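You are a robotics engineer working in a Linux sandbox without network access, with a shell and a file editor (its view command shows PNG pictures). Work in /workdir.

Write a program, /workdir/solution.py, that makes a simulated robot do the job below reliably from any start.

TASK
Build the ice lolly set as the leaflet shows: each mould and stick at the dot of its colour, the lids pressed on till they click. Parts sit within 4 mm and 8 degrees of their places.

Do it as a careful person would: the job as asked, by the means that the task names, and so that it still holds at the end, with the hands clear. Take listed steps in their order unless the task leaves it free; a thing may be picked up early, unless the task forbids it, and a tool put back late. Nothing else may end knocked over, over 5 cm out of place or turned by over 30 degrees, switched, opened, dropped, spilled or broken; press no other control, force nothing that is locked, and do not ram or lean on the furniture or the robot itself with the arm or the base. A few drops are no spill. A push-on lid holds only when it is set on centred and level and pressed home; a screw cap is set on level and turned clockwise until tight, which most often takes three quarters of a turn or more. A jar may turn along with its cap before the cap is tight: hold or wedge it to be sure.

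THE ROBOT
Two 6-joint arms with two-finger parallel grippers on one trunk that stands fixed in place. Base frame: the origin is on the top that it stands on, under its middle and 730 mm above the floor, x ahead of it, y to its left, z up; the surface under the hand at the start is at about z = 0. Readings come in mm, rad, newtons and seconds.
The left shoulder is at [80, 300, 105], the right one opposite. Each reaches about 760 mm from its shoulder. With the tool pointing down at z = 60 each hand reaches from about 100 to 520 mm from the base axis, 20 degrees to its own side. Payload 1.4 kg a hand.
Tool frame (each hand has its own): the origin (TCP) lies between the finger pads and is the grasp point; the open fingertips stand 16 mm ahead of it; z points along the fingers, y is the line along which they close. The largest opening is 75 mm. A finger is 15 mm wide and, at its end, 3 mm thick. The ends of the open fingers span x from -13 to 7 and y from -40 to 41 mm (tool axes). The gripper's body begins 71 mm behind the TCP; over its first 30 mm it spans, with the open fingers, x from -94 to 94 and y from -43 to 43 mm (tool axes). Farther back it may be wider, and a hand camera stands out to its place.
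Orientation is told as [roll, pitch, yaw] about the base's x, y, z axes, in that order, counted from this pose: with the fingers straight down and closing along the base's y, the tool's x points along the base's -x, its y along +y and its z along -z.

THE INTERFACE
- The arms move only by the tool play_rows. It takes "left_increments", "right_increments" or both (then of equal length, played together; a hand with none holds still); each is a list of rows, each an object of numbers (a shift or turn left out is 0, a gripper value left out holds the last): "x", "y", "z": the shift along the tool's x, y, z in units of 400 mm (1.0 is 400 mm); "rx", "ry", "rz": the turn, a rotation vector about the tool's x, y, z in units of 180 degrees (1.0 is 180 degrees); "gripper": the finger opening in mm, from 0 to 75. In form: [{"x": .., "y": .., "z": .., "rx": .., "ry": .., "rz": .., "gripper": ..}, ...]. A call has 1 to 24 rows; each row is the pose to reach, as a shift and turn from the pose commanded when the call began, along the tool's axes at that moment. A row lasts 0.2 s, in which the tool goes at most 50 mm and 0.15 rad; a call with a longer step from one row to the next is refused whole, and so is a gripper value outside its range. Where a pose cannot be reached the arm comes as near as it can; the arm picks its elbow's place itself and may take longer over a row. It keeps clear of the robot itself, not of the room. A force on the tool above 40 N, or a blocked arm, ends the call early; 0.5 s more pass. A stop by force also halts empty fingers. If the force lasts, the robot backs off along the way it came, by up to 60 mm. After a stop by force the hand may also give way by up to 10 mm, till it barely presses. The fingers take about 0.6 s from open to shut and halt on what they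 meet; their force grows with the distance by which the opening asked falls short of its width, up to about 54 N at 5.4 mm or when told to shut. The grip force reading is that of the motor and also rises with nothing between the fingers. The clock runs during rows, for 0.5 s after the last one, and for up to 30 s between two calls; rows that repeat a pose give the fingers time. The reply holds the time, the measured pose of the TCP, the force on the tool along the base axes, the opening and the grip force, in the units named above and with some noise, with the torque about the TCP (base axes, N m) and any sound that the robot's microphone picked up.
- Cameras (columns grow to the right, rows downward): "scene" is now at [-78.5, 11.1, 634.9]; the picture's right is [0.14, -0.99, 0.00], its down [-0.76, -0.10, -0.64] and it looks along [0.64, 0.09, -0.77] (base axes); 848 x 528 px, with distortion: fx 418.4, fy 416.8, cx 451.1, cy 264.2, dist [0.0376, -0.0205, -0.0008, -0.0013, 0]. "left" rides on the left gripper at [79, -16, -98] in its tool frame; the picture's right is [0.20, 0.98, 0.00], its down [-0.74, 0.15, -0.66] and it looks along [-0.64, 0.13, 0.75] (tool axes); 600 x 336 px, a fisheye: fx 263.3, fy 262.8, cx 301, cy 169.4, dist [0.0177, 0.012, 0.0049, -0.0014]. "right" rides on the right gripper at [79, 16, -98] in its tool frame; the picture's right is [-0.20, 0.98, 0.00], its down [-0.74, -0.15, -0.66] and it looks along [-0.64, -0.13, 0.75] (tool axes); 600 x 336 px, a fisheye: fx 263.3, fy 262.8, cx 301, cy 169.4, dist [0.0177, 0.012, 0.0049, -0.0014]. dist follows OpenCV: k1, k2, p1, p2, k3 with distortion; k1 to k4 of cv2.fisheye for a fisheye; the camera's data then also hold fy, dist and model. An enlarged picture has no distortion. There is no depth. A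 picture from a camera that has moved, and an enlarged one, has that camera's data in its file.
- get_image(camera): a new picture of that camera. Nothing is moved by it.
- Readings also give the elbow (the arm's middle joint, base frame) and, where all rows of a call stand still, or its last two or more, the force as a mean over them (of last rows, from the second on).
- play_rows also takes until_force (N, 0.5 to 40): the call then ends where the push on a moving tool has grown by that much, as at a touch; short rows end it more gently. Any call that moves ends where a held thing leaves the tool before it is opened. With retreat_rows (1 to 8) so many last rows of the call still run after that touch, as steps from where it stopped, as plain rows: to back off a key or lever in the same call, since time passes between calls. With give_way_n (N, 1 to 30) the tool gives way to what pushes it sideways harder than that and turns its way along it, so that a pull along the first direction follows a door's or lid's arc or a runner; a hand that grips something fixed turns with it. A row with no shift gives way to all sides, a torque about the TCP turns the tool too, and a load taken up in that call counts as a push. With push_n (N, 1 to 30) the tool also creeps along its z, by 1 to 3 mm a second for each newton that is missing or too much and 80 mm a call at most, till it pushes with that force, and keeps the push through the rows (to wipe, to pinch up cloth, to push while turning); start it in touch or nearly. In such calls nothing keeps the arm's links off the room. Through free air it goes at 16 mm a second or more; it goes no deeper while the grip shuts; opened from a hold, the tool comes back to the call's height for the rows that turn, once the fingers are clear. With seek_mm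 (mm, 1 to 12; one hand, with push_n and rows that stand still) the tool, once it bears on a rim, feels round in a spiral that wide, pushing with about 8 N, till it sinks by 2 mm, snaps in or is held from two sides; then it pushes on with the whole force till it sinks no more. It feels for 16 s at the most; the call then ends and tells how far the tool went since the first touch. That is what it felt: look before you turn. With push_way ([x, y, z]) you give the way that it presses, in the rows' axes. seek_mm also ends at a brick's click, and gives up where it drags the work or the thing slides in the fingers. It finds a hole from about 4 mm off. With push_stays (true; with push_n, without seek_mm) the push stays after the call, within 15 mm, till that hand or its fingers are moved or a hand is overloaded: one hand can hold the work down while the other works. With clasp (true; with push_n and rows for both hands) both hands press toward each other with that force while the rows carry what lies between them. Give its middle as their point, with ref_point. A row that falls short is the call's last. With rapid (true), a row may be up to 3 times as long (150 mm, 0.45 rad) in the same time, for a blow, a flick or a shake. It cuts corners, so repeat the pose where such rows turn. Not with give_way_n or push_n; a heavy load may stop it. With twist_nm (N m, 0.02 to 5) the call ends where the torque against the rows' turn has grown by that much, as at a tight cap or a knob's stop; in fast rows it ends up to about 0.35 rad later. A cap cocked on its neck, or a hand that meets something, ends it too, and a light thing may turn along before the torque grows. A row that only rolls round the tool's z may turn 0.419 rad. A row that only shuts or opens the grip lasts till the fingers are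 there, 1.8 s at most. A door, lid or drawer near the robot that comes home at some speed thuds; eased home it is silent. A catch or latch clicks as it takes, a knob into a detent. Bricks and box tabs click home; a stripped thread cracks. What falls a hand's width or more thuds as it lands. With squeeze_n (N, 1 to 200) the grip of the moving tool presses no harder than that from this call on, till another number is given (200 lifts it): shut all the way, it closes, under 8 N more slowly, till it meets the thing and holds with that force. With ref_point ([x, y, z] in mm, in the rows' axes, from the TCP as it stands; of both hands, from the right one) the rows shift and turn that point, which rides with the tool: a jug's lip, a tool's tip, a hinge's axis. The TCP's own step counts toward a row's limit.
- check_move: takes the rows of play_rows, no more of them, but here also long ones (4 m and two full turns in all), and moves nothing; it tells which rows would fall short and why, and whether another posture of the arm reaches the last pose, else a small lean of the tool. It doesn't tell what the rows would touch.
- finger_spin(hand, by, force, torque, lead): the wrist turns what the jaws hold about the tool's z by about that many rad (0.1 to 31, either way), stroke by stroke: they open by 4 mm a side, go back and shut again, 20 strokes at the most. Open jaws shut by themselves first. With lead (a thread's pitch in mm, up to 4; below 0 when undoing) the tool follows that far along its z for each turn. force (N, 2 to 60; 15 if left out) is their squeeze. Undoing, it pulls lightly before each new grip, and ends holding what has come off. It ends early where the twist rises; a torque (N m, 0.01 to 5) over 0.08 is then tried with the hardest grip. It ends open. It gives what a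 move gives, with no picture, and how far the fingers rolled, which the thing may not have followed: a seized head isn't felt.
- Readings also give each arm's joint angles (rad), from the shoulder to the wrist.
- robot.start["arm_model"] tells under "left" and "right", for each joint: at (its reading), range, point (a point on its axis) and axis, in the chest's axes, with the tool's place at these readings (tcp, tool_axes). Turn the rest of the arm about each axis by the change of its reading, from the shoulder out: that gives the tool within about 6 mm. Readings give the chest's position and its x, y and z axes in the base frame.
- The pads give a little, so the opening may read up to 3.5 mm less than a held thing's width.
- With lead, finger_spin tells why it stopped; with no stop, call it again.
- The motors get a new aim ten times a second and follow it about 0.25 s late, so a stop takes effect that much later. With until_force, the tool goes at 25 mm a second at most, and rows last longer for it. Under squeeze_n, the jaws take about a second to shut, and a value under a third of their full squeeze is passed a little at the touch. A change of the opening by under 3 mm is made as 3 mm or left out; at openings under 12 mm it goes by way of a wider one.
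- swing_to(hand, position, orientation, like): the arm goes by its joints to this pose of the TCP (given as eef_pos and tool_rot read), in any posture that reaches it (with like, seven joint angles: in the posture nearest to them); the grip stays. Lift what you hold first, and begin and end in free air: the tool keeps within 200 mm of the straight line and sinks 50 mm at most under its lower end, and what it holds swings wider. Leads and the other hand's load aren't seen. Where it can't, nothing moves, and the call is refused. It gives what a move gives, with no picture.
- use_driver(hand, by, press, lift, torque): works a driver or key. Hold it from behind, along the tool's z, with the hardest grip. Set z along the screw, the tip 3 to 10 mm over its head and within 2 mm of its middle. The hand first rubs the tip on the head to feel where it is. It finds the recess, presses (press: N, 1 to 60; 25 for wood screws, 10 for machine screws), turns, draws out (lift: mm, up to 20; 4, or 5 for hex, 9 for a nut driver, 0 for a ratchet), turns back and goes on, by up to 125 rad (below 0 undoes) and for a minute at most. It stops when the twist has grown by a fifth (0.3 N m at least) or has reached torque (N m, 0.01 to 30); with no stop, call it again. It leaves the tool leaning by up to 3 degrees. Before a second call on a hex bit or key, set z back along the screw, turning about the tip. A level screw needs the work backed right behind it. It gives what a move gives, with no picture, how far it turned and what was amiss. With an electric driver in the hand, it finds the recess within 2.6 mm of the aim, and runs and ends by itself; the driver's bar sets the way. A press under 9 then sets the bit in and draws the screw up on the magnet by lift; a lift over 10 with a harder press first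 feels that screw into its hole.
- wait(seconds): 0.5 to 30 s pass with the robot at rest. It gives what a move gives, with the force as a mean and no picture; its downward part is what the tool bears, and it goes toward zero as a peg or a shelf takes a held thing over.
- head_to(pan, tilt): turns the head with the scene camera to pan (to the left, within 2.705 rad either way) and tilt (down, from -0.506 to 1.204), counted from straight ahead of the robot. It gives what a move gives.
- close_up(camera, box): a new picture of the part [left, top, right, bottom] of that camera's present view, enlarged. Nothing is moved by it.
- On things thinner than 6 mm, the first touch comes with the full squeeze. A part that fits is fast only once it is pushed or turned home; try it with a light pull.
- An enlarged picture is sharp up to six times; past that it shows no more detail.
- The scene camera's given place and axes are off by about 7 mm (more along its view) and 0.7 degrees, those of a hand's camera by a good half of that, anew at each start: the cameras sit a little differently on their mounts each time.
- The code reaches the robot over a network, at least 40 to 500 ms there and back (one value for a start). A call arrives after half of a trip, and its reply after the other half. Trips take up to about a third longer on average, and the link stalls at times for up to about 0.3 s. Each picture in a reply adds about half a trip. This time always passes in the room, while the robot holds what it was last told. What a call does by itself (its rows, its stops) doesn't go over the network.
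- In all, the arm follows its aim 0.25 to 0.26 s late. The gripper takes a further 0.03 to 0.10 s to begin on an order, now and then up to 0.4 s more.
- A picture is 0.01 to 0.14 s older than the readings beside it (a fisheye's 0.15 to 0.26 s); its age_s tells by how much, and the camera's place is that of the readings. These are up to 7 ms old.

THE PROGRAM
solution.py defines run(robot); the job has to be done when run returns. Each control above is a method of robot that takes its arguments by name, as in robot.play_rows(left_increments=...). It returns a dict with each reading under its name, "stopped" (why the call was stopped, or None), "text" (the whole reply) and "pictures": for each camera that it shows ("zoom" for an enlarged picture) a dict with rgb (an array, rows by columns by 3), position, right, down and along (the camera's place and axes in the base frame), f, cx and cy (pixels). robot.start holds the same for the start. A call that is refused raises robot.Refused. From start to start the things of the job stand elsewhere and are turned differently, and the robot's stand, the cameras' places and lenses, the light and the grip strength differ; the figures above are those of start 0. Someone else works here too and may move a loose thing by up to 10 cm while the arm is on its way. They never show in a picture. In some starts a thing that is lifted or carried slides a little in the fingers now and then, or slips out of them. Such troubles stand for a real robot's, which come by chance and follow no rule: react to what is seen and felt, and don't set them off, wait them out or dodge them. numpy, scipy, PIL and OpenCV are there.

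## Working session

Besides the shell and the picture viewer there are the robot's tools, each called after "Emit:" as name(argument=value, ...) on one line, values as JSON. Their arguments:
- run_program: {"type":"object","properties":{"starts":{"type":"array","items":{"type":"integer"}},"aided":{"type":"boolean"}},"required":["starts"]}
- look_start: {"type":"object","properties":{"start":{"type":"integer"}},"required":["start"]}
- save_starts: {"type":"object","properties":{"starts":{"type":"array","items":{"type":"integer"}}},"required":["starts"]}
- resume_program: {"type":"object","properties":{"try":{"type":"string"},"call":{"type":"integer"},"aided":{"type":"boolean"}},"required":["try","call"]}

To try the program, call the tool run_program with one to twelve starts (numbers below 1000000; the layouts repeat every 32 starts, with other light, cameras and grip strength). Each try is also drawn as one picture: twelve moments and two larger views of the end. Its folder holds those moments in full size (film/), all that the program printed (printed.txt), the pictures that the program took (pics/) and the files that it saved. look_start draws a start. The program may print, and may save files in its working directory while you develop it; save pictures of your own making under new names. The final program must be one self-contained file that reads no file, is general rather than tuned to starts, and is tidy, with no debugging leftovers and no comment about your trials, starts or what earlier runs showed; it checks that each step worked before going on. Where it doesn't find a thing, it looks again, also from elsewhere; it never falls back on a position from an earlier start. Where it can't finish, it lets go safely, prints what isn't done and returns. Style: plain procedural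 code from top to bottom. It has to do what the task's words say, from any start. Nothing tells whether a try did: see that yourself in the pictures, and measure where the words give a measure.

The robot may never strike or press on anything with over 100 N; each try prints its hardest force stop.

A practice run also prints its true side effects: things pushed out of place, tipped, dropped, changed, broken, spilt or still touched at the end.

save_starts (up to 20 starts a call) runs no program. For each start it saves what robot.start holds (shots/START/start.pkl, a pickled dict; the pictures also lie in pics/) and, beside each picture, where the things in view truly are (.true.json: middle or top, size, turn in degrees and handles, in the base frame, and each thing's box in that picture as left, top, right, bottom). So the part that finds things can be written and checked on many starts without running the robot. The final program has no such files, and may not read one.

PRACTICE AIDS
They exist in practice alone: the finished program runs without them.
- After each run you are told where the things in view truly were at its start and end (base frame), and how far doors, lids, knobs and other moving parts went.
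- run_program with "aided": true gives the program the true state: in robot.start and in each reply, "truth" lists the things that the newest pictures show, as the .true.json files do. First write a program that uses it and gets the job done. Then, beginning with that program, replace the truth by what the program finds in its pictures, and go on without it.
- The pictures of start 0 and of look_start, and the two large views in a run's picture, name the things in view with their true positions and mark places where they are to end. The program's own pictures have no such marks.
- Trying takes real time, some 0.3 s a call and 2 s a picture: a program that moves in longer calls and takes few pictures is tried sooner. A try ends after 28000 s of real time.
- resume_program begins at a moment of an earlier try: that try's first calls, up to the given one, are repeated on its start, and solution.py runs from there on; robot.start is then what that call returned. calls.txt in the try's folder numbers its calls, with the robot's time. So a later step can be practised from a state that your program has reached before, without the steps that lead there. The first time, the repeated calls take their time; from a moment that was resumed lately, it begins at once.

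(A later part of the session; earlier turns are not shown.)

```bash
cd /workdir; cat src/p6*.py src/p7*.py
```

```text
# ---------------------------------------------------------------- keeping clear

def balls_of(item):
    """The balls (x, y, z, radius) that fill a thing; it may have many poses."""
    balls = item.shape.balls
    places = balls[:, :3] @ np.swapaxes(item.T[..., :3, :3], -1, -2) + item.T[..., None, :3, 3]
    return np.concatenate([places, np.broadcast_to(balls[:, 3:], places.shape[:-1] + (1,))], -1)


def arm_balls(arm, angles, opening, loaded=False):
    links = arm.fix @ link_poses(angles, arm.hand)
    parts = arm_parts(arm, links, opening)[:5]
    if loaded:
        parts.append(thing(arm.held.kind, T=links[..., 6, :, :] @ arm.grasp))
    return np.concatenate([balls_of(part) for part in parts], -2)


def clearance(balls, things, most=40.0):
    """For each set of balls, how near it comes to any of the things."""
    flat = balls.reshape(-1, 4).astype(np.float32)
    gaps = np.full(len(flat), most, np.float32)
    for item in things:
        M = inv(item.T).astype(np.float32)
        local = flat[:, :3] @ M[:3, :3].T + M[:3, 3]
        outside = np.abs(local - np.float32(item.shape.middle)) - np.float32(item.shape.half)
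        near = np.flatnonzero(np.maximum(np.maximum(outside[:, 0], outside[:, 1]), outside[:, 2]) - flat[:, 3] < gaps)
        local, least = local[near].T, gaps[near] + flat[near, 3]
        for middle, half in zip(np.float32(item.shape.box_middles), np.float32(item.shape.box_halves)):
            outside = np.abs(local - middle[:, None]) - half[:, None]
            least = np.minimum(least, norm(np.maximum(outside, 0), axis=0) + np.minimum(outside.max(0), 0))
        gaps[near] = least - flat[near, 3]
    return gaps.reshape(balls.shape[:-1]).min(-1)


def other_arm(job, arm):
    return job.arms["left" if arm.hand == "right" else "right"]


def obstacles(job, but=None):
    return job.room + [item for item in everything(job) if item is not but]


# ---------------------------------------------------------------- moving

class Stuck(Exception):
    """A step did not work."""


PARKED = np.array([0, -0.6, 1.25, 1.45, 0, 0])


def take_in(job, reply):
    for hand, arm in job.arms.items():
        note_tool(arm, read_tool(reply, hand))
        arm.opening = reply[hand + "_opening"]
    job.clicks += "snap" in reply["text"] or "click" in reply["text"]
    job.touching = "leant on" in reply["text"]


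def play(job, arm, commands, opening=None, **options):
    """Takes the motors through these angles, a row for each."""
    commands = between(arm, [arm.command, *commands], 40)[1:]
    for first in range(0, len(commands), 24):
        part = np.array(commands[first:first + 24])
        steps = inv(tool_pose(arm.command, arm.hand)) @ tool_pose(part, arm.hand)
        rows = [dict(zip(("x", "y", "z", "rx", "ry", "rz"), np.r_[step[:3, 3] / 400, turn_of(step) / np.pi].tolist()))
                for step in steps]
        if opening is not None:
            rows[0]["gripper"] = float(np.clip(opening, 0, 75))
        try:
            reply = job.robot.play_rows(**{arm.hand + "_increments": rows}, **options)
        except job.robot.Refused as why:
            raise Stuck(f"the {arm.hand} arm refuses: {why}")
        take_in(job, reply)
        arm.command = arm.q if reply["stopped"] or f"row {len(rows)}:" in reply["text"] else part[-1]
        if reply["stopped"]:
            raise Stuck(f"the {arm.hand} arm was stopped: {reply['stopped']}")


def between(arm, corners, step):
    """Postures from corner to corner, so close that the tool goes about step mm from one to the next."""
    way = [corners[0]]
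    for a, b in zip(corners, corners[1:]):
        tools = tool_pose(np.linspace(a, b, 7), arm.hand)
        length = 6 * (np.array([gap_between(A, B) for A, B in zip(tools, tools[1:])]) * (1, 280)).max()
        way += list(np.linspace(a, b, int(max(length, 150 * np.abs(b - a).max()) / step) + 2)[1:])
    return np.array(way)


def route(job, arm, goal, opening):
    """Postures from the present one to the goal that keep clear of everything, and their clearances."""
    things = obstacles(job, arm.held) + parts_now(other_arm(job, arm))
    up = -np.eye(6)[1]
    vias = [[]] + [[arm.angles + a * up, goal + b * up] for a, b in ((0.1, 0.1), (0.22, 0.22), (0.4, 0.4), (0.6, 0.6))]
    for _ in range(60):
        lifts, shake = job.random.uniform(0, 0.5, (2, 1)), job.random.normal(0, (0.15, 0.05, 0.15, 0.2, 0.2, 0.2), (2, 6))
        vias.append(list(np.array([arm.angles, goal]) + lifts * up + shake * job.random.uniform(0.2, 1.5)))
    trials = []
    for via in vias:
        way = between(arm, [arm.angles] + [np.clip(q, JOINT_LOW + 0.08, JOINT_HIGH - 0.08) for q in via] + [goal], 11)
        gaps = clearance(arm_balls(arm, way, opening, arm.held is not None), things, 80) - arm.doubt
        gone = 2.0 * np.arange(len(way))
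        wanted = np.minimum(22, np.minimum(gaps[0] + gone, gaps[-1] + gone[::-1]) - 2)
        trials.append(((wanted - gaps).max(), way, gaps))
        if trials[-1][0] <= 0:
            break
    _, way, gaps = min(trials, key=lambda trial: trial[0])
    if gaps.min() < min(6, gaps[0] - 1.5, gaps[-1] - 1.5):
        raise Stuck(f"the {arm.hand} arm has no free way")
    return way, gaps


def drive(job, arm, way, opening=None):
    """Takes the links through these postures. Each command leads its joint by what the friction will keep back."""
    gone, commands = np.zeros(6), []
    for before, angles in zip([arm.angles, *way], way):
        gone = angles - before + gone * (gone * (angles - before) > 0)
        friction = FRICTION + PLAY + DRAG * np.abs(weight_torques(angles, arm.hand))
        commands.append(motor_angles(arm, angles) + arm.bias + friction * np.tanh(gone / (0.2 * DEG)))
    if joint_room(np.array(commands)).min() < -0.06:
        raise Stuck(f"the {arm.hand} arm cannot reach that far")
    play(job, arm, np.clip(commands, JOINT_LOW + 0.005, JOINT_HIGH - 0.005), opening)
    if np.abs(way[-1] - arm.angles).max() < 0.7 * DEG:
        arm.bias = np.clip(arm.bias + 0.2 * (way[-1] - arm.angles), -0.4 * DEG, 0.4 * DEG)


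def travel(job, arm, goal, opening=None):
    """Goes to a posture through free air, slowly where it comes near to things."""
    arm.fix = arm.stand
    way, gaps = route(job, arm, goal, max(arm.opening, opening or 0))
    kept = [k for k in range(1, len(way)) if k % 3 == 0 or gaps[max(k - 2, 0):k + 3].min() < 25 or k >= len(way) - 2]
    drive(job, arm, way[kept], opening)
    check_hold(arm)


def park(job, arm):
    if np.abs(arm.angles - PARKED).max() > 0.15:
        travel(job, arm, PARKED)


def reach(job, arm, T, step=10):
    """Goes straight to a pose nearby."""
    distance, angle = gap_between(arm.T, T)
    count = int(max(distance / step, angle / 0.06)) + 1
    drive(job, arm, link_angles(arm, np.array([blend(arm.T, T, (k + 1) / count) for k in range(count)])))


def settle(job, arm, T, within=0.7, tries=4):
    """Reaches till the fingers, or the foot of what they hold, are there. Gives what is left to go."""
    point = np.zeros(3) if arm.held is None else arm.grasp[:3, 3]
    for _ in range(tries):
        reach(job, arm, T)
        if job.touching:
            raise Stuck(f"the {arm.hand} arm touches something")
        left = carry(T, point) - carry(arm.T, point)
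        if norm(left * (1, 1, 0.4)) < within and gap_between(arm.T, T)[1] < within * DEG:
            break
    return left


def set_fingers(job, arm, opening, squeeze=200):
    play(job, arm, [arm.command] * 2, opening, squeeze_n=squeeze)


def lost_hold(arm):
    return arm.held is not None and arm.opening < min(3, arm.width - 3)


def check_hold(arm):
    if lost_hold(arm):
        raise Stuck(f"the {arm.held.colour} {arm.held.kind} has left the fingers")


# ---------------------------------------------------------------- calibrating an arm

def viewpoints(job, arm, points, count):
    """Postures, unlike one another, from which the hand's camera sees most of the points past the fingers."""
    yaw, tilt, swing, across, down, far = job.random.uniform((-2.4, -0.4, -0.5, -0.6, -0.45, 170),
                                                             (2.4, 0.6, 0.5, 0.6, 0.4, 340), (20000, 6)).T
    tools = spin(Z, yaw) @ spin(Y, -tilt) @ spin(X, swing) @ FINGERS_DOWN
    cameras = tools @ arm.mount @ spin(Y, across) @ spin(X, -down)
    tools[:, :3, 3] = points.mean(0) - cameras[:, :3, 3] - far[:, None] * cameras[:, :3, 2]
    angles = link_angles(arm, tools)
    view = wide_view(job, arm.hand)
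    uv = project(view, (inv(tools @ arm.mount) @ np.c_[points, np.ones(len(points))].T)[:, :3].transpose(0, 2, 1))
    fingers = cv2.dilate(covered(view, parts_now(arm)[:3], view.image.shape[:2]), np.ones((15, 15)))
    shown = in_picture(view, uv, 25) & (np.abs(uv[..., 0] - view.lens["cx"]) < 230)
    shown[shown] = fingers[tuple(np.int32(uv[shown]).T[::-1])] == 0
    angles = angles[(joint_room(angles) > 0.12) & (np.abs(angles[:, 4]) < 0.7) & (shown.mean(1) > 0.85)][:500]
    angles = angles[clearance(arm_balls(arm, angles, arm.opening), obstacles(job), 80) > 50]
    chosen = [np.median(angles, 0)] if len(angles) else []
    for _ in range(min(count, len(angles))):
        apart = norm((angles[:, None] - chosen) * (3, 2, 2, 1.5, 1.5, 1), axis=2).min(1)
        chosen.append(angles[apart.argmin() if len(chosen) == 1 else apart.argmax()])
    return chosen[1:]


def fit_arm(job, arm, sightings):
    """The joints' zeros, the camera's mount and the arm's stand that explain where its camera was seen to be."""
    doubt = np.r_[np.full(6, 0.04), spread(3, 3, 0.35, 0.35), spread(1.5, 0.5, 0.1, 0.35)]

    def misfit(x):
        arm.zero, arm.mount, arm.stand = x[:6], arm.told_mount @ pose(x[6:9], x[9:12]), nudge(job.base.T, x[12:])
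        cameras = [arm.stand @ tool_pose(angles + arm.zero, arm.hand) @ arm.mount for angles, _ in sightings]
        offs = [offset(job.base.T, seen @ inv(camera)) for (_, seen), camera in zip(sightings, cameras)]
        return np.r_[(offs / spread(0.5, 0.5, 0.25, 0.15)).ravel(), x / doubt]

    misfit(least_squares(misfit, np.zeros(18), x_scale=doubt, loss="soft_l1", f_scale=2).x)
    arm.fix = arm.stand
    note_tool(arm, tool_pose(arm.q, arm.hand))


def calibrate(job, arm):
    """Looks at the base from several sides to learn where the camera and fingers truly are; says whether it could."""
    dots, sightings, arm.doubt = dots_on(job.base, job.dots), [], 30
    points = np.vstack([carry(job.base.T, square(PLATE, 270, 70))] + [dot.T[:3, 3] for dot in dots])
    set_fingers(job, arm, 15)
    for angles in viewpoints(job, arm, points, 14):
        travel(job, arm, angles)
        take_in(job, job.robot.wait(seconds=0.5))
        view = wide_view(job, arm.hand)
        seen = base_by_dots(job, view)
        if seen is None:
            continue
        view.T = job.base.T @ inv(seen) @ view.T
        fit([view], [job.base] + dots, [freedom([view], job.base.T, spread(8, 15, 3, 3))], everything(job),
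            (6, 4, 3, 2, 1.5, 1, 0.7, 0.5))
        if job.base.match > 0.55:
            sightings.append((arm.angles - arm.zero, view.T))
            fit_arm(job, arm, sightings)
            arm.doubt = max(0, 24 - 6 * len(sightings))
        if len(sightings) == 8:
            break
    park(job, arm)
    return len(sightings) >= 5


# ---------------------------------------------------------------- planning

STANDOFF, SPARE = 45, 12      # how far off the fingers wait, and how much wider than a part they open
# Grips taken askew, where there is no room for a square one: the part turns into line as the fingers shut.
SKEWS = [spin(X, a * DEG) for a in (-20, 20)] + [spin(Z, a * DEG) for a in (-25, 25)]


def seated(job, kind, x=None):
    return [item for item in job.parts if item.kind == kind and item.seat is not None and x in (None, item.seat)]


def hosts_of(job, kind, x):
    return seated(job, KINDS[kind].host, x if kind in ("lid", "stick") else None)


def drawn_pose(job, kind, x):
    """Where the leaflet shows a part of this kind, x along the base."""
    return job.base.T @ pose((x, 0, KINDS[kind].level))


def seat_pose(job, kind, x):
    """As drawn, but over the mouth of what takes the part, which has some play of its own."""
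    shifts = []
    for host in hosts_of(job, kind, x):
        mouth = Z * host.shape.half[2] * (1 if host.kind == "deck" else 2)
        shifts.append(carry(host.T, mouth) - carry(drawn_pose(job, host.kind, host.seat), mouth))
    return pose(np.mean(shifts or [np.zeros(3)], 0) * (1, 1, 0)) @ drawn_pose(job, kind, x)


def grips_of(kind):
    """Ways to hold a part: the tool's poses in the part's axes, with the width and a cost for each."""
    tools, widths, costs = [], [], []
    for rank, (place, line, width) in enumerate(KINDS[kind].holds):
        for y in (line, -line):
            frame, z = pose(place), unit(np.cross(y, Z if abs(y[2]) < 0.9 else X))
            frame[:3, :3] = np.array([np.cross(y, z), y, z]).T
            for depth in (2, 6, 10):
                tools += list(frame @ spin(Y, np.arange(36) * 10 * DEG) @ pose((2, 0, -depth)))
                widths += [width] * 36
                costs += [0.6 * rank / len(KINDS[kind].holds) + 0.02 * depth] * 36
    return Record(tools=np.array(tools), widths=np.array(widths), costs=np.array(costs))


def gap_cost(gaps):
    return np.where(gaps > 0.5, 2 * np.exp(-np.maximum(gaps, 0) / 5), np.inf)


def above(arm, T, height, straight=0):
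    """The tool this far over T. Higher than straight, it leans outward as far as the wrist needs."""
    T = raised(T, height)
    for _ in range(4 if height > straight else 0):
        q = link_angles(arm, T) - arm.zero
        lean = 0.7 * np.clip(q[..., 3] - JOINT_HIGH[3] + 0.1, 0, 0.1)
        T[..., :3, :3] = (spin(Z, q[..., 0]) @ spin(Y, -lean) @ spin(Z, -q[..., 0]) @ T)[..., :3, :3]
    return T


def awkwardness(arm, tools, openings, depth, things, item=None, margin=0):
    """For each pose, how tight it is for the joints and among things to come down to it, the last depth mm straight."""
    ways = link_angles(arm, np.stack([above(arm, tools, height, depth) for height in (0, 14, 30, max(STANDOFF, depth))], 1))
    room = joint_room(ways - arm.zero).min(1)
    costs = np.where(room > 0.04 + 0.01 * margin, 0.08 / np.maximum(room, 0.04) + 0.3 * ways[:, 0, 4] ** 2, np.inf)
    costs[tools[:, 2, 2] > 0] = np.inf
    for opening in np.unique(openings):
        for heights in ([0], [1, 2, 3]):
            some = np.flatnonzero(np.isfinite(costs) & (openings == opening))
            balls = arm_balls(arm, ways[some][:, heights], opening)
            gaps = clearance(balls, things, 25).min(1, initial=25)
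            if item is not None:
                gaps = np.minimum(gaps, 4 * clearance(balls, [item], 9).min(1, initial=9) - 2)
            costs[some] += gap_cost(gaps - margin) / len(heights)
    return costs


def lift_for(job, item):
    """How far the item has to go straight up to be free."""
    others = [other for other in everything(job) if other is not item and other.kind != "leaflet"]
    free = [height for height in (8, 18, 42) if clearance(balls_of(thing(item.kind, T=raised(item.T, height))), others) > 2]
    return min(free, default=KINDS[item.kind].depth + 12)


def pick_costs(job, arm, item, grips, skew=UPRIGHT):
    spare = SPARE if skew is UPRIGHT else SPARE + 14
    tools = item.T @ grips.tools @ skew
    stretch = norm(middle_of(item)[:2] - (60, 300 * SIDE[arm.hand])) / 560
    return (grips.costs + stretch ** 4 + 0.5 * (1 + tools[:, 2, 2])
            + awkwardness(arm, tools, np.minimum(grips.widths + spare, 75), lift_for(job, item), obstacles(job, item), item))


def seat_costs(job, arm, item, x, tools, widths, margin=1.5):
    """For each grip, the cost of seating the part with it, and the pose of the part that is best for that."""
    goals = seat_pose(job, item.kind, x) @ KINDS[item.kind].same
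    costs = np.array([awkwardness(arm, goal @ tools, widths + 9, KINDS[item.kind].depth + 20,
                                  obstacles(job, item), thing(item.kind, T=goal), margin) for goal in goals])
    # With the fingers too steep or too flat, the wrist gives way under a push.
    tilts = np.arccos(np.clip(-(goals[:, None] @ tools)[..., 2, 2], -1, 1))
    costs += (6 if item.kind == "lid" else 1) * (tilts - 15 * DEG) ** 2
    return costs.min(0), goals[costs.argmin(0)]


def meeting(job, item, giver, taker, given, taken):
    """The cost and the part's pose for passing it in mid air from one grip (tool, width) to another."""
    count = 3000
    poses = (spin(Z, job.random.uniform(-np.pi, np.pi, count)) @ spin(Y, np.arccos(job.random.uniform(-1, 1, count)))
             @ spin(Z, job.random.uniform(-np.pi, np.pi, count)))
    poses[:, :3, 3] = job.random.uniform((280, -60, 190), (420, 60, 300), (count, 3)) - poses[:, :3, :3] @ item.shape.middle
    ways = [link_angles(arm, poses[:, None] @ tool @ [UPRIGHT, pose(-Z * STANDOFF)])
            for arm, (tool, _) in ((giver, given), (taker, taken))]
    room = np.minimum(joint_room(ways[0]), joint_room(ways[1])).min(1)
    costs = np.where(room > 0.1, 0.15 / np.maximum(room, 0.1) + poses[:, 2, 3] / 400, np.inf)
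    for k in np.argsort(costs)[:10]:
        if np.isfinite(costs[k]):
            balls = [arm_balls(arm, way[k], 60) for arm, way in zip((giver, taker), ways)]
            apart = [clearance(one[0], arm_parts(arm, arm.fix @ link_poses(way[k, 0], arm.hand), 60)[3:])
                     for one, arm, way in zip(balls, (taker, giver), ways[::-1])]
            if min(apart + [clearance(one, obstacles(job, item)).min() for one in balls]) > 30:
                return costs[k], poses[k]
    return np.inf, None


def best_few(costs, count):
    order = np.argsort(costs)[:count]
    return order[np.isfinite(costs[order])]


def plan_passing(job, item, grips, giver, pick, seat):
    """The best pair of grips for the giver and the other hand, given what each costs to pick and to seat."""
    taker, firsts, seconds = other_arm(job, giver), best_few(pick, 60), best_few(seat, 60)
    pairs = []
    for first in firsts if len(seconds) else ():
        hand = hand_parts(giver, grips.tools[first], grips.widths[first] + SPARE)
        gaps = np.zeros(len(seconds))
        for width in np.unique(grips.widths[seconds]):
            some = grips.widths[seconds] == width
            parts = hand_parts(taker, grips.tools[seconds[some]], width + SPARE)
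            gaps[some] = np.minimum(clearance(np.concatenate([balls_of(part) for part in parts], -2), hand),
                                    clearance(balls_of(parts[2]), hand) - 15)
        costs = pick[first] + seat[seconds] + 2 * gap_cost((gaps - 3) / 2)
        pairs += [(costs[k], first, seconds[k]) for k in best_few(costs, 3)]
    plans = []
    for cost, first, second in sorted(pairs)[:25]:
        more, T = meeting(job, item, giver, taker, *[(grips.tools[k], grips.widths[k]) for k in (first, second)])
        if T is not None:
            plans.append((cost + more, first, second, T))
        if len(plans) == 4:
            break
    return min(plans, key=lambda plan: plan[0], default=(np.inf, None, None, None))


def plan_for(job, item, x, passing):
    """The cheapest way to bring the item to its seat: by one hand or, with passing, by both or by way of the table."""
    grips, plans = grips_of(item.kind), []
    seats = {hand: seat_costs(job, arm, item, x, grips.tools, grips.widths)[0] for hand, arm in job.arms.items()}
    for skew in [UPRIGHT] + SKEWS * passing:
        for hand, arm in job.arms.items():
            pick = pick_costs(job, arm, item, grips, skew) + (0 if skew is UPRIGHT else 2)
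            pick += job.random.uniform(0, 0.5, len(pick)) * job.failures
            first = (pick + seats[hand]).argmin()
            options = [(pick[first] + seats[hand][first], first, None, None, x)]
            if passing:
                options.append((pick.min() + 6.5 + 3 * item.shifts, pick.argmin(), None, None, None))
                options.append((*plan_passing(job, item, grips, arm, pick, seats[other_arm(job, arm).hand] + grips.costs), x))
            plans += [Record(cost=cost, item=item, x=goal, arm=arm, skew=skew, meeting=T,
                             grips=[(grips.tools[k], grips.widths[k]) for k in (first, second) if k is not None])
                      for cost, first, second, T, goal in options]
        if min(plan.cost for plan in plans) < 9:
            break
    return min(plans, key=lambda plan: plan.cost)


def choose(job, seats):
    """The plan for the first of the seats that is easy to fill, else for the easiest."""
    plans = []
    for passing in (False, True):
        for kind, colour, x in seats:
            loose = [item for item in job.parts if (item.kind, item.colour, item.seat) == (kind, colour, None)]
            plans += [plan_for(job, item, x, passing) for item in loose]
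            if plans and min(plan.cost for plan in plans) < (7 if passing else 4):
                return min(plans, key=lambda plan: plan.cost)
    if not any(np.isfinite(plan.cost) for plan in plans):
        raise Stuck(f"no {seats[0][0]} can be taken hold of")
    return min(plans, key=lambda plan: plan.cost)
```

```bash
cd /workdir; cat src/p8*.py
```

```text
# ---------------------------------------------------------------- handling parts

def stand_of(job):
    return [job.base] + [item for item in job.parts if item.seat is not None]


def play_of(item, shift=1.5, rise=0.5, tilt=1.5, yaw=2.0):
    return freedom([item], upright_frame(item), spread(shift, rise, tilt, yaw))


def slip_of(arm, share=1.0):
    """How the held part may have moved: mostly along the pads, and turning between them."""
    return freedom([arm.held], arm.T, share * np.array([3, 0.8, 3, 1.5 * DEG, 5 * DEG, 1.5 * DEG]))


def look(job, arm, points, targets, freedoms, rough=()):
    """Fits the targets to close views from the hand and from the head, and puts the hand's pose right."""
    views = [close_view(job, camera, points) for camera in (arm.hand, "scene")]
    riders = [views[0]] + ([] if arm.held is None else [arm.held])
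    doubt = spread(1 + norm(arm.T[:2, 3] - job.base.T[:2, 3]) / 120, 1.2, 0.3, 0.3)
    fit(views, targets, freedoms + [freedom(riders, arm.T, doubt), freedom(views[1:], arm.T, spread(0.5, 0.5, 0.02, 0.02))],
        everything(job), (3, 2, 1.2, 0.7, 0.4, 0.3), rough)
    T = views[0].T @ inv(arm.mount)
    arm.fix, arm.T = T @ inv(arm.T) @ arm.fix, T
    if arm.held is not None:
        arm.grasp = inv(T) @ arm.held.T
    return views


def plain_to_see(item):
    return item.match > 0.55 and item.support > 0.45 * item.seen and item.seen > 0.8 * item.shape.radius


def around(item, margin):
    return corners_of(item) + margin * unit(corners_of(item) - middle_of(item))


def try_poses(job, views, item, poses, play):
    """While the item does not fit the views well, fits it from each of these poses, and keeps the best."""
    best = item.support, item.match, item.seen, item.T
    for rough in ((), (9, 6, 4)):
        for T in poses:
            if best[1] < 0.78:
                item.T = T
                fit(views, [item], [play()], everything(job), (3, 2, 2, 1.2, 0.7, 0.4, 0.3), rough)
                best = max(best, (item.support, item.match, item.seen, item.T), key=lambda trial: trial[0])
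    item.support, item.match, item.seen, item.T = best


def see_held(job, arm):
    """Finds how the part lies in the fingers, also where it has turned or slid; says whether it could."""
    item, expected = arm.held, arm.grasp
    views = look(job, arm, around(item, 12), [item], [slip_of(arm)])
    slips = [(0, 0, turn) for turn in (0, 18, -18, 45, -45)] + [(8, 0, 0), (-8, 0, 0), (0, 8, 0), (0, -8, 0)]
    try_poses(job, views, item, [arm.T @ pose((x, 0, z), Y * turn * DEG) @ expected for x, z, turn in slips],
              lambda: slip_of(arm, 3))
    arm.grasp = inv(arm.T) @ item.T if plain_to_see(item) else expected
    item.T = arm.T @ arm.grasp
    return plain_to_see(item)


def grip(job, arm, item, tool, width):
    """Shuts the fingers on the item, which comes into line with them, and checks that they hold it."""
    set_fingers(job, arm, 0, 45)
    if not width - 5 < arm.opening < width + 3 or arm.opening < 1:
        set_fingers(job, arm, width + SPARE)
        raise Stuck(f"the fingers missed the {item.colour} {item.kind}")
    off = offset(arm.T, item.T @ tool @ inv(arm.T)) * (1, 0, 1, 0, 1, 0)
    arm.held, arm.width, arm.grasp, item.sunk = item, width, pose(off[:3], off[3:]) @ inv(tool), -1


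def let_go(job, arm):
    set_fingers(job, arm, arm.width + 9)
    arm.held = None


def pick(job, arm, item, tool, width, skew):
    opening, expected = min(75, width + (SPARE if skew is UPRIGHT else SPARE + 14)), item.T
    travel(job, arm, link_angles(arm, above(arm, item.T @ tool @ skew, STANDOFF)), opening)
    settle(job, arm, above(arm, item.T @ tool @ skew, STANDOFF - 8), 3, 2)
    views = look(job, arm, around(item, 12), [item], [play_of(item, 4, 0.5, 2, 4)], (5,))
    try_poses(job, views, item, [expected], lambda: play_of(item, 12, 3, 10, 12))
    if not plain_to_see(item):
        forget(job, item)
        raise Stuck(f"the {item.colour} {item.kind} is not where it was")
    if not alike_poses(item.kind, item.T, expected, 9, 12 * DEG):
        raise Stuck(f"the {item.colour} {item.kind} has moved")
    T, foot, lift = item.T @ tool @ skew, item.T[:3, 3], lift_for(job, item) + 4
    settle(job, arm, above(arm, T, 24), 1.5, 3)
    if norm(settle(job, arm, T, 1.1, 4)) > 5:
        raise Stuck(f"something is in the way of the {item.colour} {item.kind}")
    grip(job, arm, item, tool, width)
    T = pose(np.clip(foot - (arm.T @ arm.grasp)[:3, 3], -2, 2)) @ arm.T
    reach(job, arm, above(arm, T, max(lift, STANDOFF), lift), 7)
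    check_hold(arm)
    see_held(job, arm)


def hand_over(job, giver, T, tool, width):
    """The other hand takes the part, held up at the pose T, with this grip."""
    item, taker = giver.held, other_arm(job, giver)
    travel(job, giver, link_angles(giver, T @ inv(giver.grasp)))
    see_held(job, giver)
    travel(job, taker, link_angles(taker, item.T @ tool @ pose(-Z * STANDOFF)), width + SPARE)
    look(job, taker, around(item, 12), [item], [play_of(item, 2, 2, 2, 2)], (4,))
    giver.grasp = inv(giver.T) @ item.T
    check_hold(giver)
    if not plain_to_see(item):
        raise Stuck(f"the {taker.hand} camera does not make out the {item.colour} {item.kind}")
    settle(job, taker, item.T @ tool @ pose(-Z * 22), 1.5, 3)
    if norm(settle(job, taker, item.T @ tool, 0.8, 3)) > 4:
        raise Stuck("the hands are in each other's way")
    grip(job, taker, item, tool, width)
    let_go(job, giver)
    reach(job, giver, giver.T @ pose(-Z * STANDOFF))
    check_hold(taker)
    park(job, giver)
    see_held(job, taker)


def find_stand(job):
    """Finds the base anew, with all that stands on it; says whether it has moved."""
    stand, before = stand_of(job), job.base.T
    T = base_by_dots(job, wide_view(job, "scene"))
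    if T is not None and gap_between(T, before)[0] > 4:
        for item in stand:
            item.T = T @ inv(before) @ item.T
    view = close_view(job, "scene", around(job.base, 25))
    dots = dots_on(job.base, job.dots)
    marks = dots + [job.base] + seated(job, "deck")
    fit([view], marks, [freedom(stand + dots, job.base.T, spread(8, 0.01, 0.002, 3))], everything(job),
        (4, 3, 2, 1.2, 0.7, 0.4, 0.3))
    if sum(plain_to_see(mark) * (1 if mark.kind == "dot" else 3) for mark in marks) < 3:
        raise Stuck("the stand is not to be seen")
    return norm(corners_of(job.base) - carry(before, job.base.shape.corners), axis=1).max() > 2


def aim(job, arm, x, afresh=False):
    """Looks at the held part and its seat together. Gives the tool's pose for the part to be home.

    From close by the part hides its seat, which is then taken to be much where it was seen before.
    """
    item, hosts = arm.held, hosts_of(job, arm.held.kind, x)
    for host in hosts if afresh else ():
        host.T = nearest_pose(host, seat_pose(job, host.kind, host.seat))
    marks = hosts + [deck for deck in seated(job, "deck") if KINDS[item.kind].host != "deck"]
    sway = np.array([1.3, 0.7, 0.2, 0.7 * DEG, 1 * DEG, 0.8 * DEG]) * (1 if afresh else 0.35)
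    freedoms = [slip_of(arm, 0.5), freedom(stand_of(job), job.base.T, spread(1, 0.02, 0.01, 0.3))]
    freedoms += [freedom([mark], mark.T @ pose(mark.shape.middle), sway) for mark in marks]
    mouth = carry(drawn_pose(job, item.kind, x), square(KINDS[item.kind].depth - 12, 70, 70))
    look(job, arm, np.vstack([around(item, 6), mouth]), [item, job.base] + marks, freedoms)
    if afresh and any(host.match < 0.35 and host.seen > host.shape.radius for host in hosts):
        raise Stuck(f"the seat of the {item.colour} {item.kind} is not as it was")
    if not plain_to_see(item) and not see_held(job, arm):
        raise Stuck(f"the {item.colour} {item.kind} does not show in the fingers")
    return nearest_pose(item, seat_pose(job, item.kind, x)) @ inv(arm.grasp)


def press(job, arm, force):
    """Pushes straight down with about this force, by commanding the soft joints beyond where they stand."""
    start, links = arm.q, arm.fix @ link_poses(arm.angles, arm.hand)
    point = arm.T[:3, 3] if arm.held is None else middle_of(arm.held)
    bent = np.clip(start + joint_torques(links, point, -Z * force) / STIFFNESS, JOINT_LOW, JOINT_HIGH)
    play(job, arm, list(between(arm, [arm.command, bent], 7)[1:]))
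    play(job, arm, list(between(arm, [arm.command, arm.q], 15)[1:]))


def height_over(arm, home):
    """How far the held part still has to go down."""
    return (arm.T @ arm.grasp - home @ arm.grasp)[2, 3]


def press_on(job, arm, home):
    """Presses the lid harder and harder till it clicks, unless it stands on the mould's rim."""
    clicks = job.clicks
    reach(job, arm, raised(home, -1), 3)
    for force in (8, 22, 31, 40):
        if job.clicks == clicks and (force < 10 or height_over(arm, home) < 4):
            press(job, arm, force)
    return job.clicks > clicks


def slide_in(job, arm, home, depth):
    """Lowers the part in stages, with a light push wherever it sticks."""
    for height in sorted({max(depth - 14, 0), 8 * (depth > 30), 0}, reverse=True):
        settle(job, arm, raised(home, height - 1.5), 1.2, 2)
        for force in (4, 8, 13):
            if height_over(arm, home) > (height + 3 if height else 1) and (force < 10 or height_over(arm, home) < depth - 3):
                press(job, arm, force)
        if height_over(arm, home) > height + 3:
            return False
    return True


def insert(job, arm, x):
    """Lines the part up over its seat and lowers it in. Says whether it went home; if not, it is lifted again."""
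    depth = KINDS[arm.held.kind].depth
    home = aim(job, arm, x, afresh=True)
    settle(job, arm, raised(home, depth + 14), 2, 2)
    for _ in range(3):
        settle(job, arm, raised(home, depth + 5), 1.2, 3)
        before, home = home, aim(job, arm, x)
        if norm((home @ arm.grasp - before @ arm.grasp)[:3, 3] * (1, 1, 0.5)) < 1.8:
            break
    settle(job, arm, raised(home, depth + 2), 0.6 if depth < 30 else 0.9, 7)
    done = press_on(job, arm, home) if arm.held.kind == "lid" else slide_in(job, arm, home, depth)
    if not done:
        reach(job, arm, raised(home, depth + 20), 7)
    return done


def in_place(job, item, x):
    T = drawn_pose(job, item.kind, x)
    level = abs(middle_of(item)[2] - carry(T, item.shape.middle)[2]) < 2
    return plain_to_see(item) and level and alike_poses(item.kind, item.T, T, 3.2, (12 if item.kind == "filler" else 6) * DEG)


def place(job, arm, x):
    item = arm.held
    for _ in range(3):
        costs, goals = seat_costs(job, arm, item, x, inv(arm.grasp)[None], np.array([arm.width]), -2)
        if not np.isfinite(costs[0]):
            raise Stuck(f"the {item.colour} {item.kind} lies badly in the fingers")
        travel(job, arm, link_angles(arm, raised(goals[0] @ inv(arm.grasp), KINDS[item.kind].depth + 20)))
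        if not find_stand(job):
            break
    if not any(insert(job, arm, x) for _ in range(3)):
        raise Stuck(f"the {item.colour} {item.kind} does not go in")
    let_go(job, arm)
    item.seat = x
    reach(job, arm, above(arm, arm.T, STANDOFF))
    item.T = nearest_pose(item, seat_pose(job, item.kind, x))
    marks = [item] + (hosts_of(job, item.kind, x) or [job.base])
    views = look(job, arm, around(item, 25), marks, [play_of(item, 2, 2, 3, 3)])
    if item.kind != "lid" and not in_place(job, item, x):
        item.seat = None
        try_poses(job, views, item, [raised(item.T, height) for height in (0, 8)], lambda: play_of(item, 8, 8, 10, 10))
        if not plain_to_see(item):
            forget(job, item)
        raise Stuck(f"the {item.colour} {item.kind} is not in its place")


def free_spot(job, arm, x):
    """A pose in which the held part can be let go on the table, and from which it is easy to bring to its seat."""
    item, kind, count = arm.held, KINDS[arm.held.kind], 2500
    things, held_at = obstacles(job, item), item.T
    for ways, drop in ((kind.steady, 0), (kind.steady, 6), ([0], 0), (kind.steady, 15), (range(len(kind.rests)), 30)):
        rests = np.array([resting(item.kind, None, kind.rests[k] @ same, 0, np.zeros(3)).T for k in ways for same in kind.same])
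        poses = spin(Z, job.random.uniform(-np.pi, np.pi, count)) @ rests[job.random.integers(len(rests), size=count)]
        poses[:, :2, 3] += job.random.uniform((130, -450), (520, 450), (count, 2))
        free = clearance(balls_of(thing(item.kind, T=poses)), [other for other in things if other.kind != "table"], 70)
        poses, free = raised(poses[free > 15], drop), free[free > 15]
        costs = awkwardness(arm, poses @ inv(arm.grasp), np.full(len(poses), arm.width + 9), 8, things) - free / 30
        trials = []
        for k in best_few(costs + (poses[:, 2, 2] < 0.9), 12):
            item.T = raised(poses[k], -drop)
            trials.append((costs[k] + min(plan_for(job, item, x, False).cost, 7), k))
        item.T = held_at
        if trials:
            return poses[min(trials)[1]]
    raise Stuck(f"there is no room to put the {item.colour} {item.kind} down")


def put_down(job, arm):
    """Sets the held part on a free spot of the table."""
    item, T = arm.held, free_spot(job, arm, seat_for(job, arm.held))
    travel(job, arm, link_angles(arm, above(arm, T @ inv(arm.grasp), STANDOFF)))
    settle(job, arm, raised(T @ inv(arm.grasp), 6), 1.5, 3)
    settle(job, arm, raised(T @ inv(arm.grasp), -2), 1, 3)
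    let_go(job, arm)
    reach(job, arm, above(arm, arm.T, STANDOFF))
    item.T, item.shifts = T, item.shifts + 1
    put_at_rest(job, item)
    look(job, arm, around(item, 25), [item], [play_of(item, 4, 0.5, 2, 4)])
    if not plain_to_see(item):
        forget(job, item)


# ---------------------------------------------------------------- the job

AHEAD, ASIDE = (0, 0.9), [(0.7, 0.95), (-0.7, 0.95), (0, 1.2)]      # the head's pan and tilt


def empty_seats(job):
    """The seats that are still empty in the first unfinished step, each as kind, colour and place along the base."""
    row = list(zip(job.dots, SEATS))[::-1]
    steps = {"frame": [("blue", x) for x in SOCKETS], "deck": [("blue", 0)], "mould": row,
             "lid": [("white", x) for _, x in row], "stick": row, "filler": [("pink", FILLER_SEAT)]}
    for kind, seats in steps.items():
        empty = [(kind, colour, x) for colour, x in seats if not seated(job, kind, x)]
        if empty:
            return empty
    return []


def seat_for(job, item):
    return next(x for _, colour, x in empty_seats(job) if colour == item.colour)


def back_off(job, arm):
    """Where the hand is close to something, takes it up or back, whichever leaves it more room."""
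    things = obstacles(job, arm.held) + parts_now(other_arm(job, arm))
    poses = [arm.T, above(arm, arm.T, 35), arm.T @ pose(-Z * 35)]
    gaps = clearance(arm_balls(arm, link_angles(arm, np.array(poses)), arm.opening, arm.held is not None), things)
    if gaps[0] < 8:
        reach(job, arm, poses[1] if gaps[1] > min(gaps[2], 4) else poses[2])


def clear_hands(job):
    """After a step that failed: backs the hands off and parks the empty ones. Gives the arm that holds a part, if any."""
    take_in(job, job.robot.wait(seconds=1))
    for arm in sorted(job.arms.values(), key=lambda arm: arm.held is not None):
        if lost_hold(arm):
            forget(job, arm.held)
            arm.held = None
        back_off(job, arm)
        if arm.held is None:
            park(job, arm)
    return next((arm for arm in job.arms.values() if arm.held is not None), None)


def go_on_with(job, arm):
    """Tries again to seat the held part, first as it is and then with the other hand. Failing that, puts it down."""
    item, x, taker, grips = arm.held, seat_for(job, arm.held), other_arm(job, arm), grips_of(arm.held.kind)
    see_held(job, arm)
    grips.tools[0], grips.widths[0] = inv(arm.grasp), arm.width
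    if job.failures < 3 and np.isfinite(seat_costs(job, arm, item, x, grips.tools[:1], grips.widths[:1], -2)[0][0]):
        return place(job, arm, x)
    held = np.where(np.arange(len(grips.widths)) == 0, 0, np.inf)
    seat = seat_costs(job, taker, item, x, grips.tools, grips.widths)[0] + grips.costs
    cost, _, k, T = plan_passing(job, item, grips, arm, held, seat)
    if job.failures > 4 or not np.isfinite(cost):
        return put_down(job, arm)
    hand_over(job, arm, T, grips.tools[k], grips.widths[k])
    place(job, taker, x)


def all_found(job):
    return not any(missing(job, colour) for colour in WANTED)


def look_round(job, ways):
    """Looks for the parts that are not known with the head, ahead first and then these other ways."""
    survey(job, "scene")
    if ways and not all_found(job):
        for pan, tilt in ways:
            if not all_found(job):
                turn_head(job, pan, tilt)
                survey(job, "scene")
        turn_head(job, *AHEAD)
        wide_view(job, "scene")


def look_from_above(job, colour, kind):
    """Looks for a part with the hands' cameras, over the stand and over each patch of the table."""
    for spot in [middle_of(job.base)[:2]] + [(x, side * y) for y in (170, 420) for x in (240, 460) for side in (1, -1)]:
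        arm = job.arms["left" if spot[1] > 0 else "right"]
        for angles in viewpoints(job, arm, square(20, 200, 200, spot), 2):
            if kind in missing(job, colour):
                travel(job, arm, angles)
                take_in(job, job.robot.wait(seconds=0.5))
                survey(job, arm.hand)
        park(job, arm)


def find_in_seats(job):
    """A part that is missing may have dropped into its seat. A lid there has yet to be pressed on."""
    for kind, colour, x in empty_seats(job):
        if kind in missing(job, colour):
            item = thing(kind, colour, seat_pose(job, kind, x))
            view = close_view(job, "scene", around(item, 25))
            fit([view], [item], [play_of(item, 2, 2, 3, 3)], everything(job), (3, 2, 1.2, 0.7, 0.4, 0.3))
            if plain_to_see(item):
                job.parts.append(item)


def take_stock(job):
    """Makes sure that the loose parts lie where they are thought to, and looks for those that don't."""
    forget_the_gone(job)
    if not all_found(job):
        for arm in job.arms.values():
            park(job, arm)
        find_stand(job)
        find_in_seats(job)
        known = len(job.parts)
        look_round(job, ASIDE if job.failures else [])
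        if any(item.kind == "stick" for item in job.parts[known:]):
            find_stick_tray(job)
    for kind, colour, x in empty_seats(job):
        if job.failures > 1 and kind in missing(job, colour):
            look_from_above(job, colour, kind)
        for item in loose_parts(job):
            if (item.kind, item.colour) == (kind, colour) and kind != "lid" and in_place(job, item, x):
                item.seat = x


def turn_head(job, pan, tilt):
    take_in(job, job.robot.head_to(pan=pan, tilt=tilt))


def prepare(job):
    """Finds the base, the room and the parts, and calibrates both arms."""
    turn_head(job, *AHEAD)
    for arm in job.arms.values():
        play(job, arm, [PARKED])
    for pan, tilt in [AHEAD] + ASIDE:
        turn_head(job, pan, tilt)
        if find_base(job):
            break
    else:
        raise Stuck("the base is not to be seen")
    turn_head(job, *AHEAD)
    view = wide_view(job, "scene")
    find_room(job, view)
    look_round(job, ASIDE)
    find_trays(job, view)
    for arm in job.arms.values():
        for _ in range(3):
            seen, moved = calibrate(job, arm), find_stand(job)
            if seen and not moved:
                break
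        else:
            raise Stuck(f"the {arm.hand} camera does not make out the base")


def fill_a_seat(job):
    plan = choose(job, empty_seats(job))
    arm = plan.arm
    park(job, other_arm(job, arm))
    pick(job, arm, plan.item, *plan.grips[0], plan.skew)
    if plan.meeting is not None:
        hand_over(job, arm, plan.meeting, *plan.grips[1])
        arm = other_arm(job, arm)
    if plan.x is None:
        put_down(job, arm)
    else:
        place(job, arm, plan.x)


def build(job):
    for _ in range(70):
        try:
            holder = clear_hands(job) if job.failures else None
            if holder is not None:
                go_on_with(job, holder)
            else:
                take_stock(job)
                if not empty_seats(job):
                    return
                fill_a_seat(job)
            job.failures = 0
        except Stuck as why:
            job.failures += 1
            if job.failures > 7:
                raise
            print("Trying again:", why)


def finish(job):
    """Takes the hands clear, and tells what is not done."""
    if job.base is not None:
        for _ in range(3):
            try:
                holder = clear_hands(job)
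                if holder is not None:
                    put_down(job, holder)
                    park(job, holder)
                break
            except Stuck as why:
                print("The hands are not yet clear:", why)
    left = [f"{item.colour} {item.kind}" for item in loose_parts(job)]
    left += [f"{colour} {kind} (not found)" for colour in WANTED for kind in missing(job, colour)]
    print("Not in place: " + ", ".join(left) if left else "The set is built.")


def run(robot):
    job = Record(robot=robot, arms={hand: new_arm(robot.start, hand) for hand in SIDE}, white={}, lenses={},
                 scene_mount=np.eye(4), room=[thing("table", T=UPRIGHT), thing("trunk", T=UPRIGHT)], fixtures=[],
                 parts=[], base=None, dots=None, clicks=0, failures=0, random=np.random.default_rng(0))
    try:
        prepare(job)
        build(job)
    except Stuck as why:
        print("Giving up:", why)
    finish(job)
```

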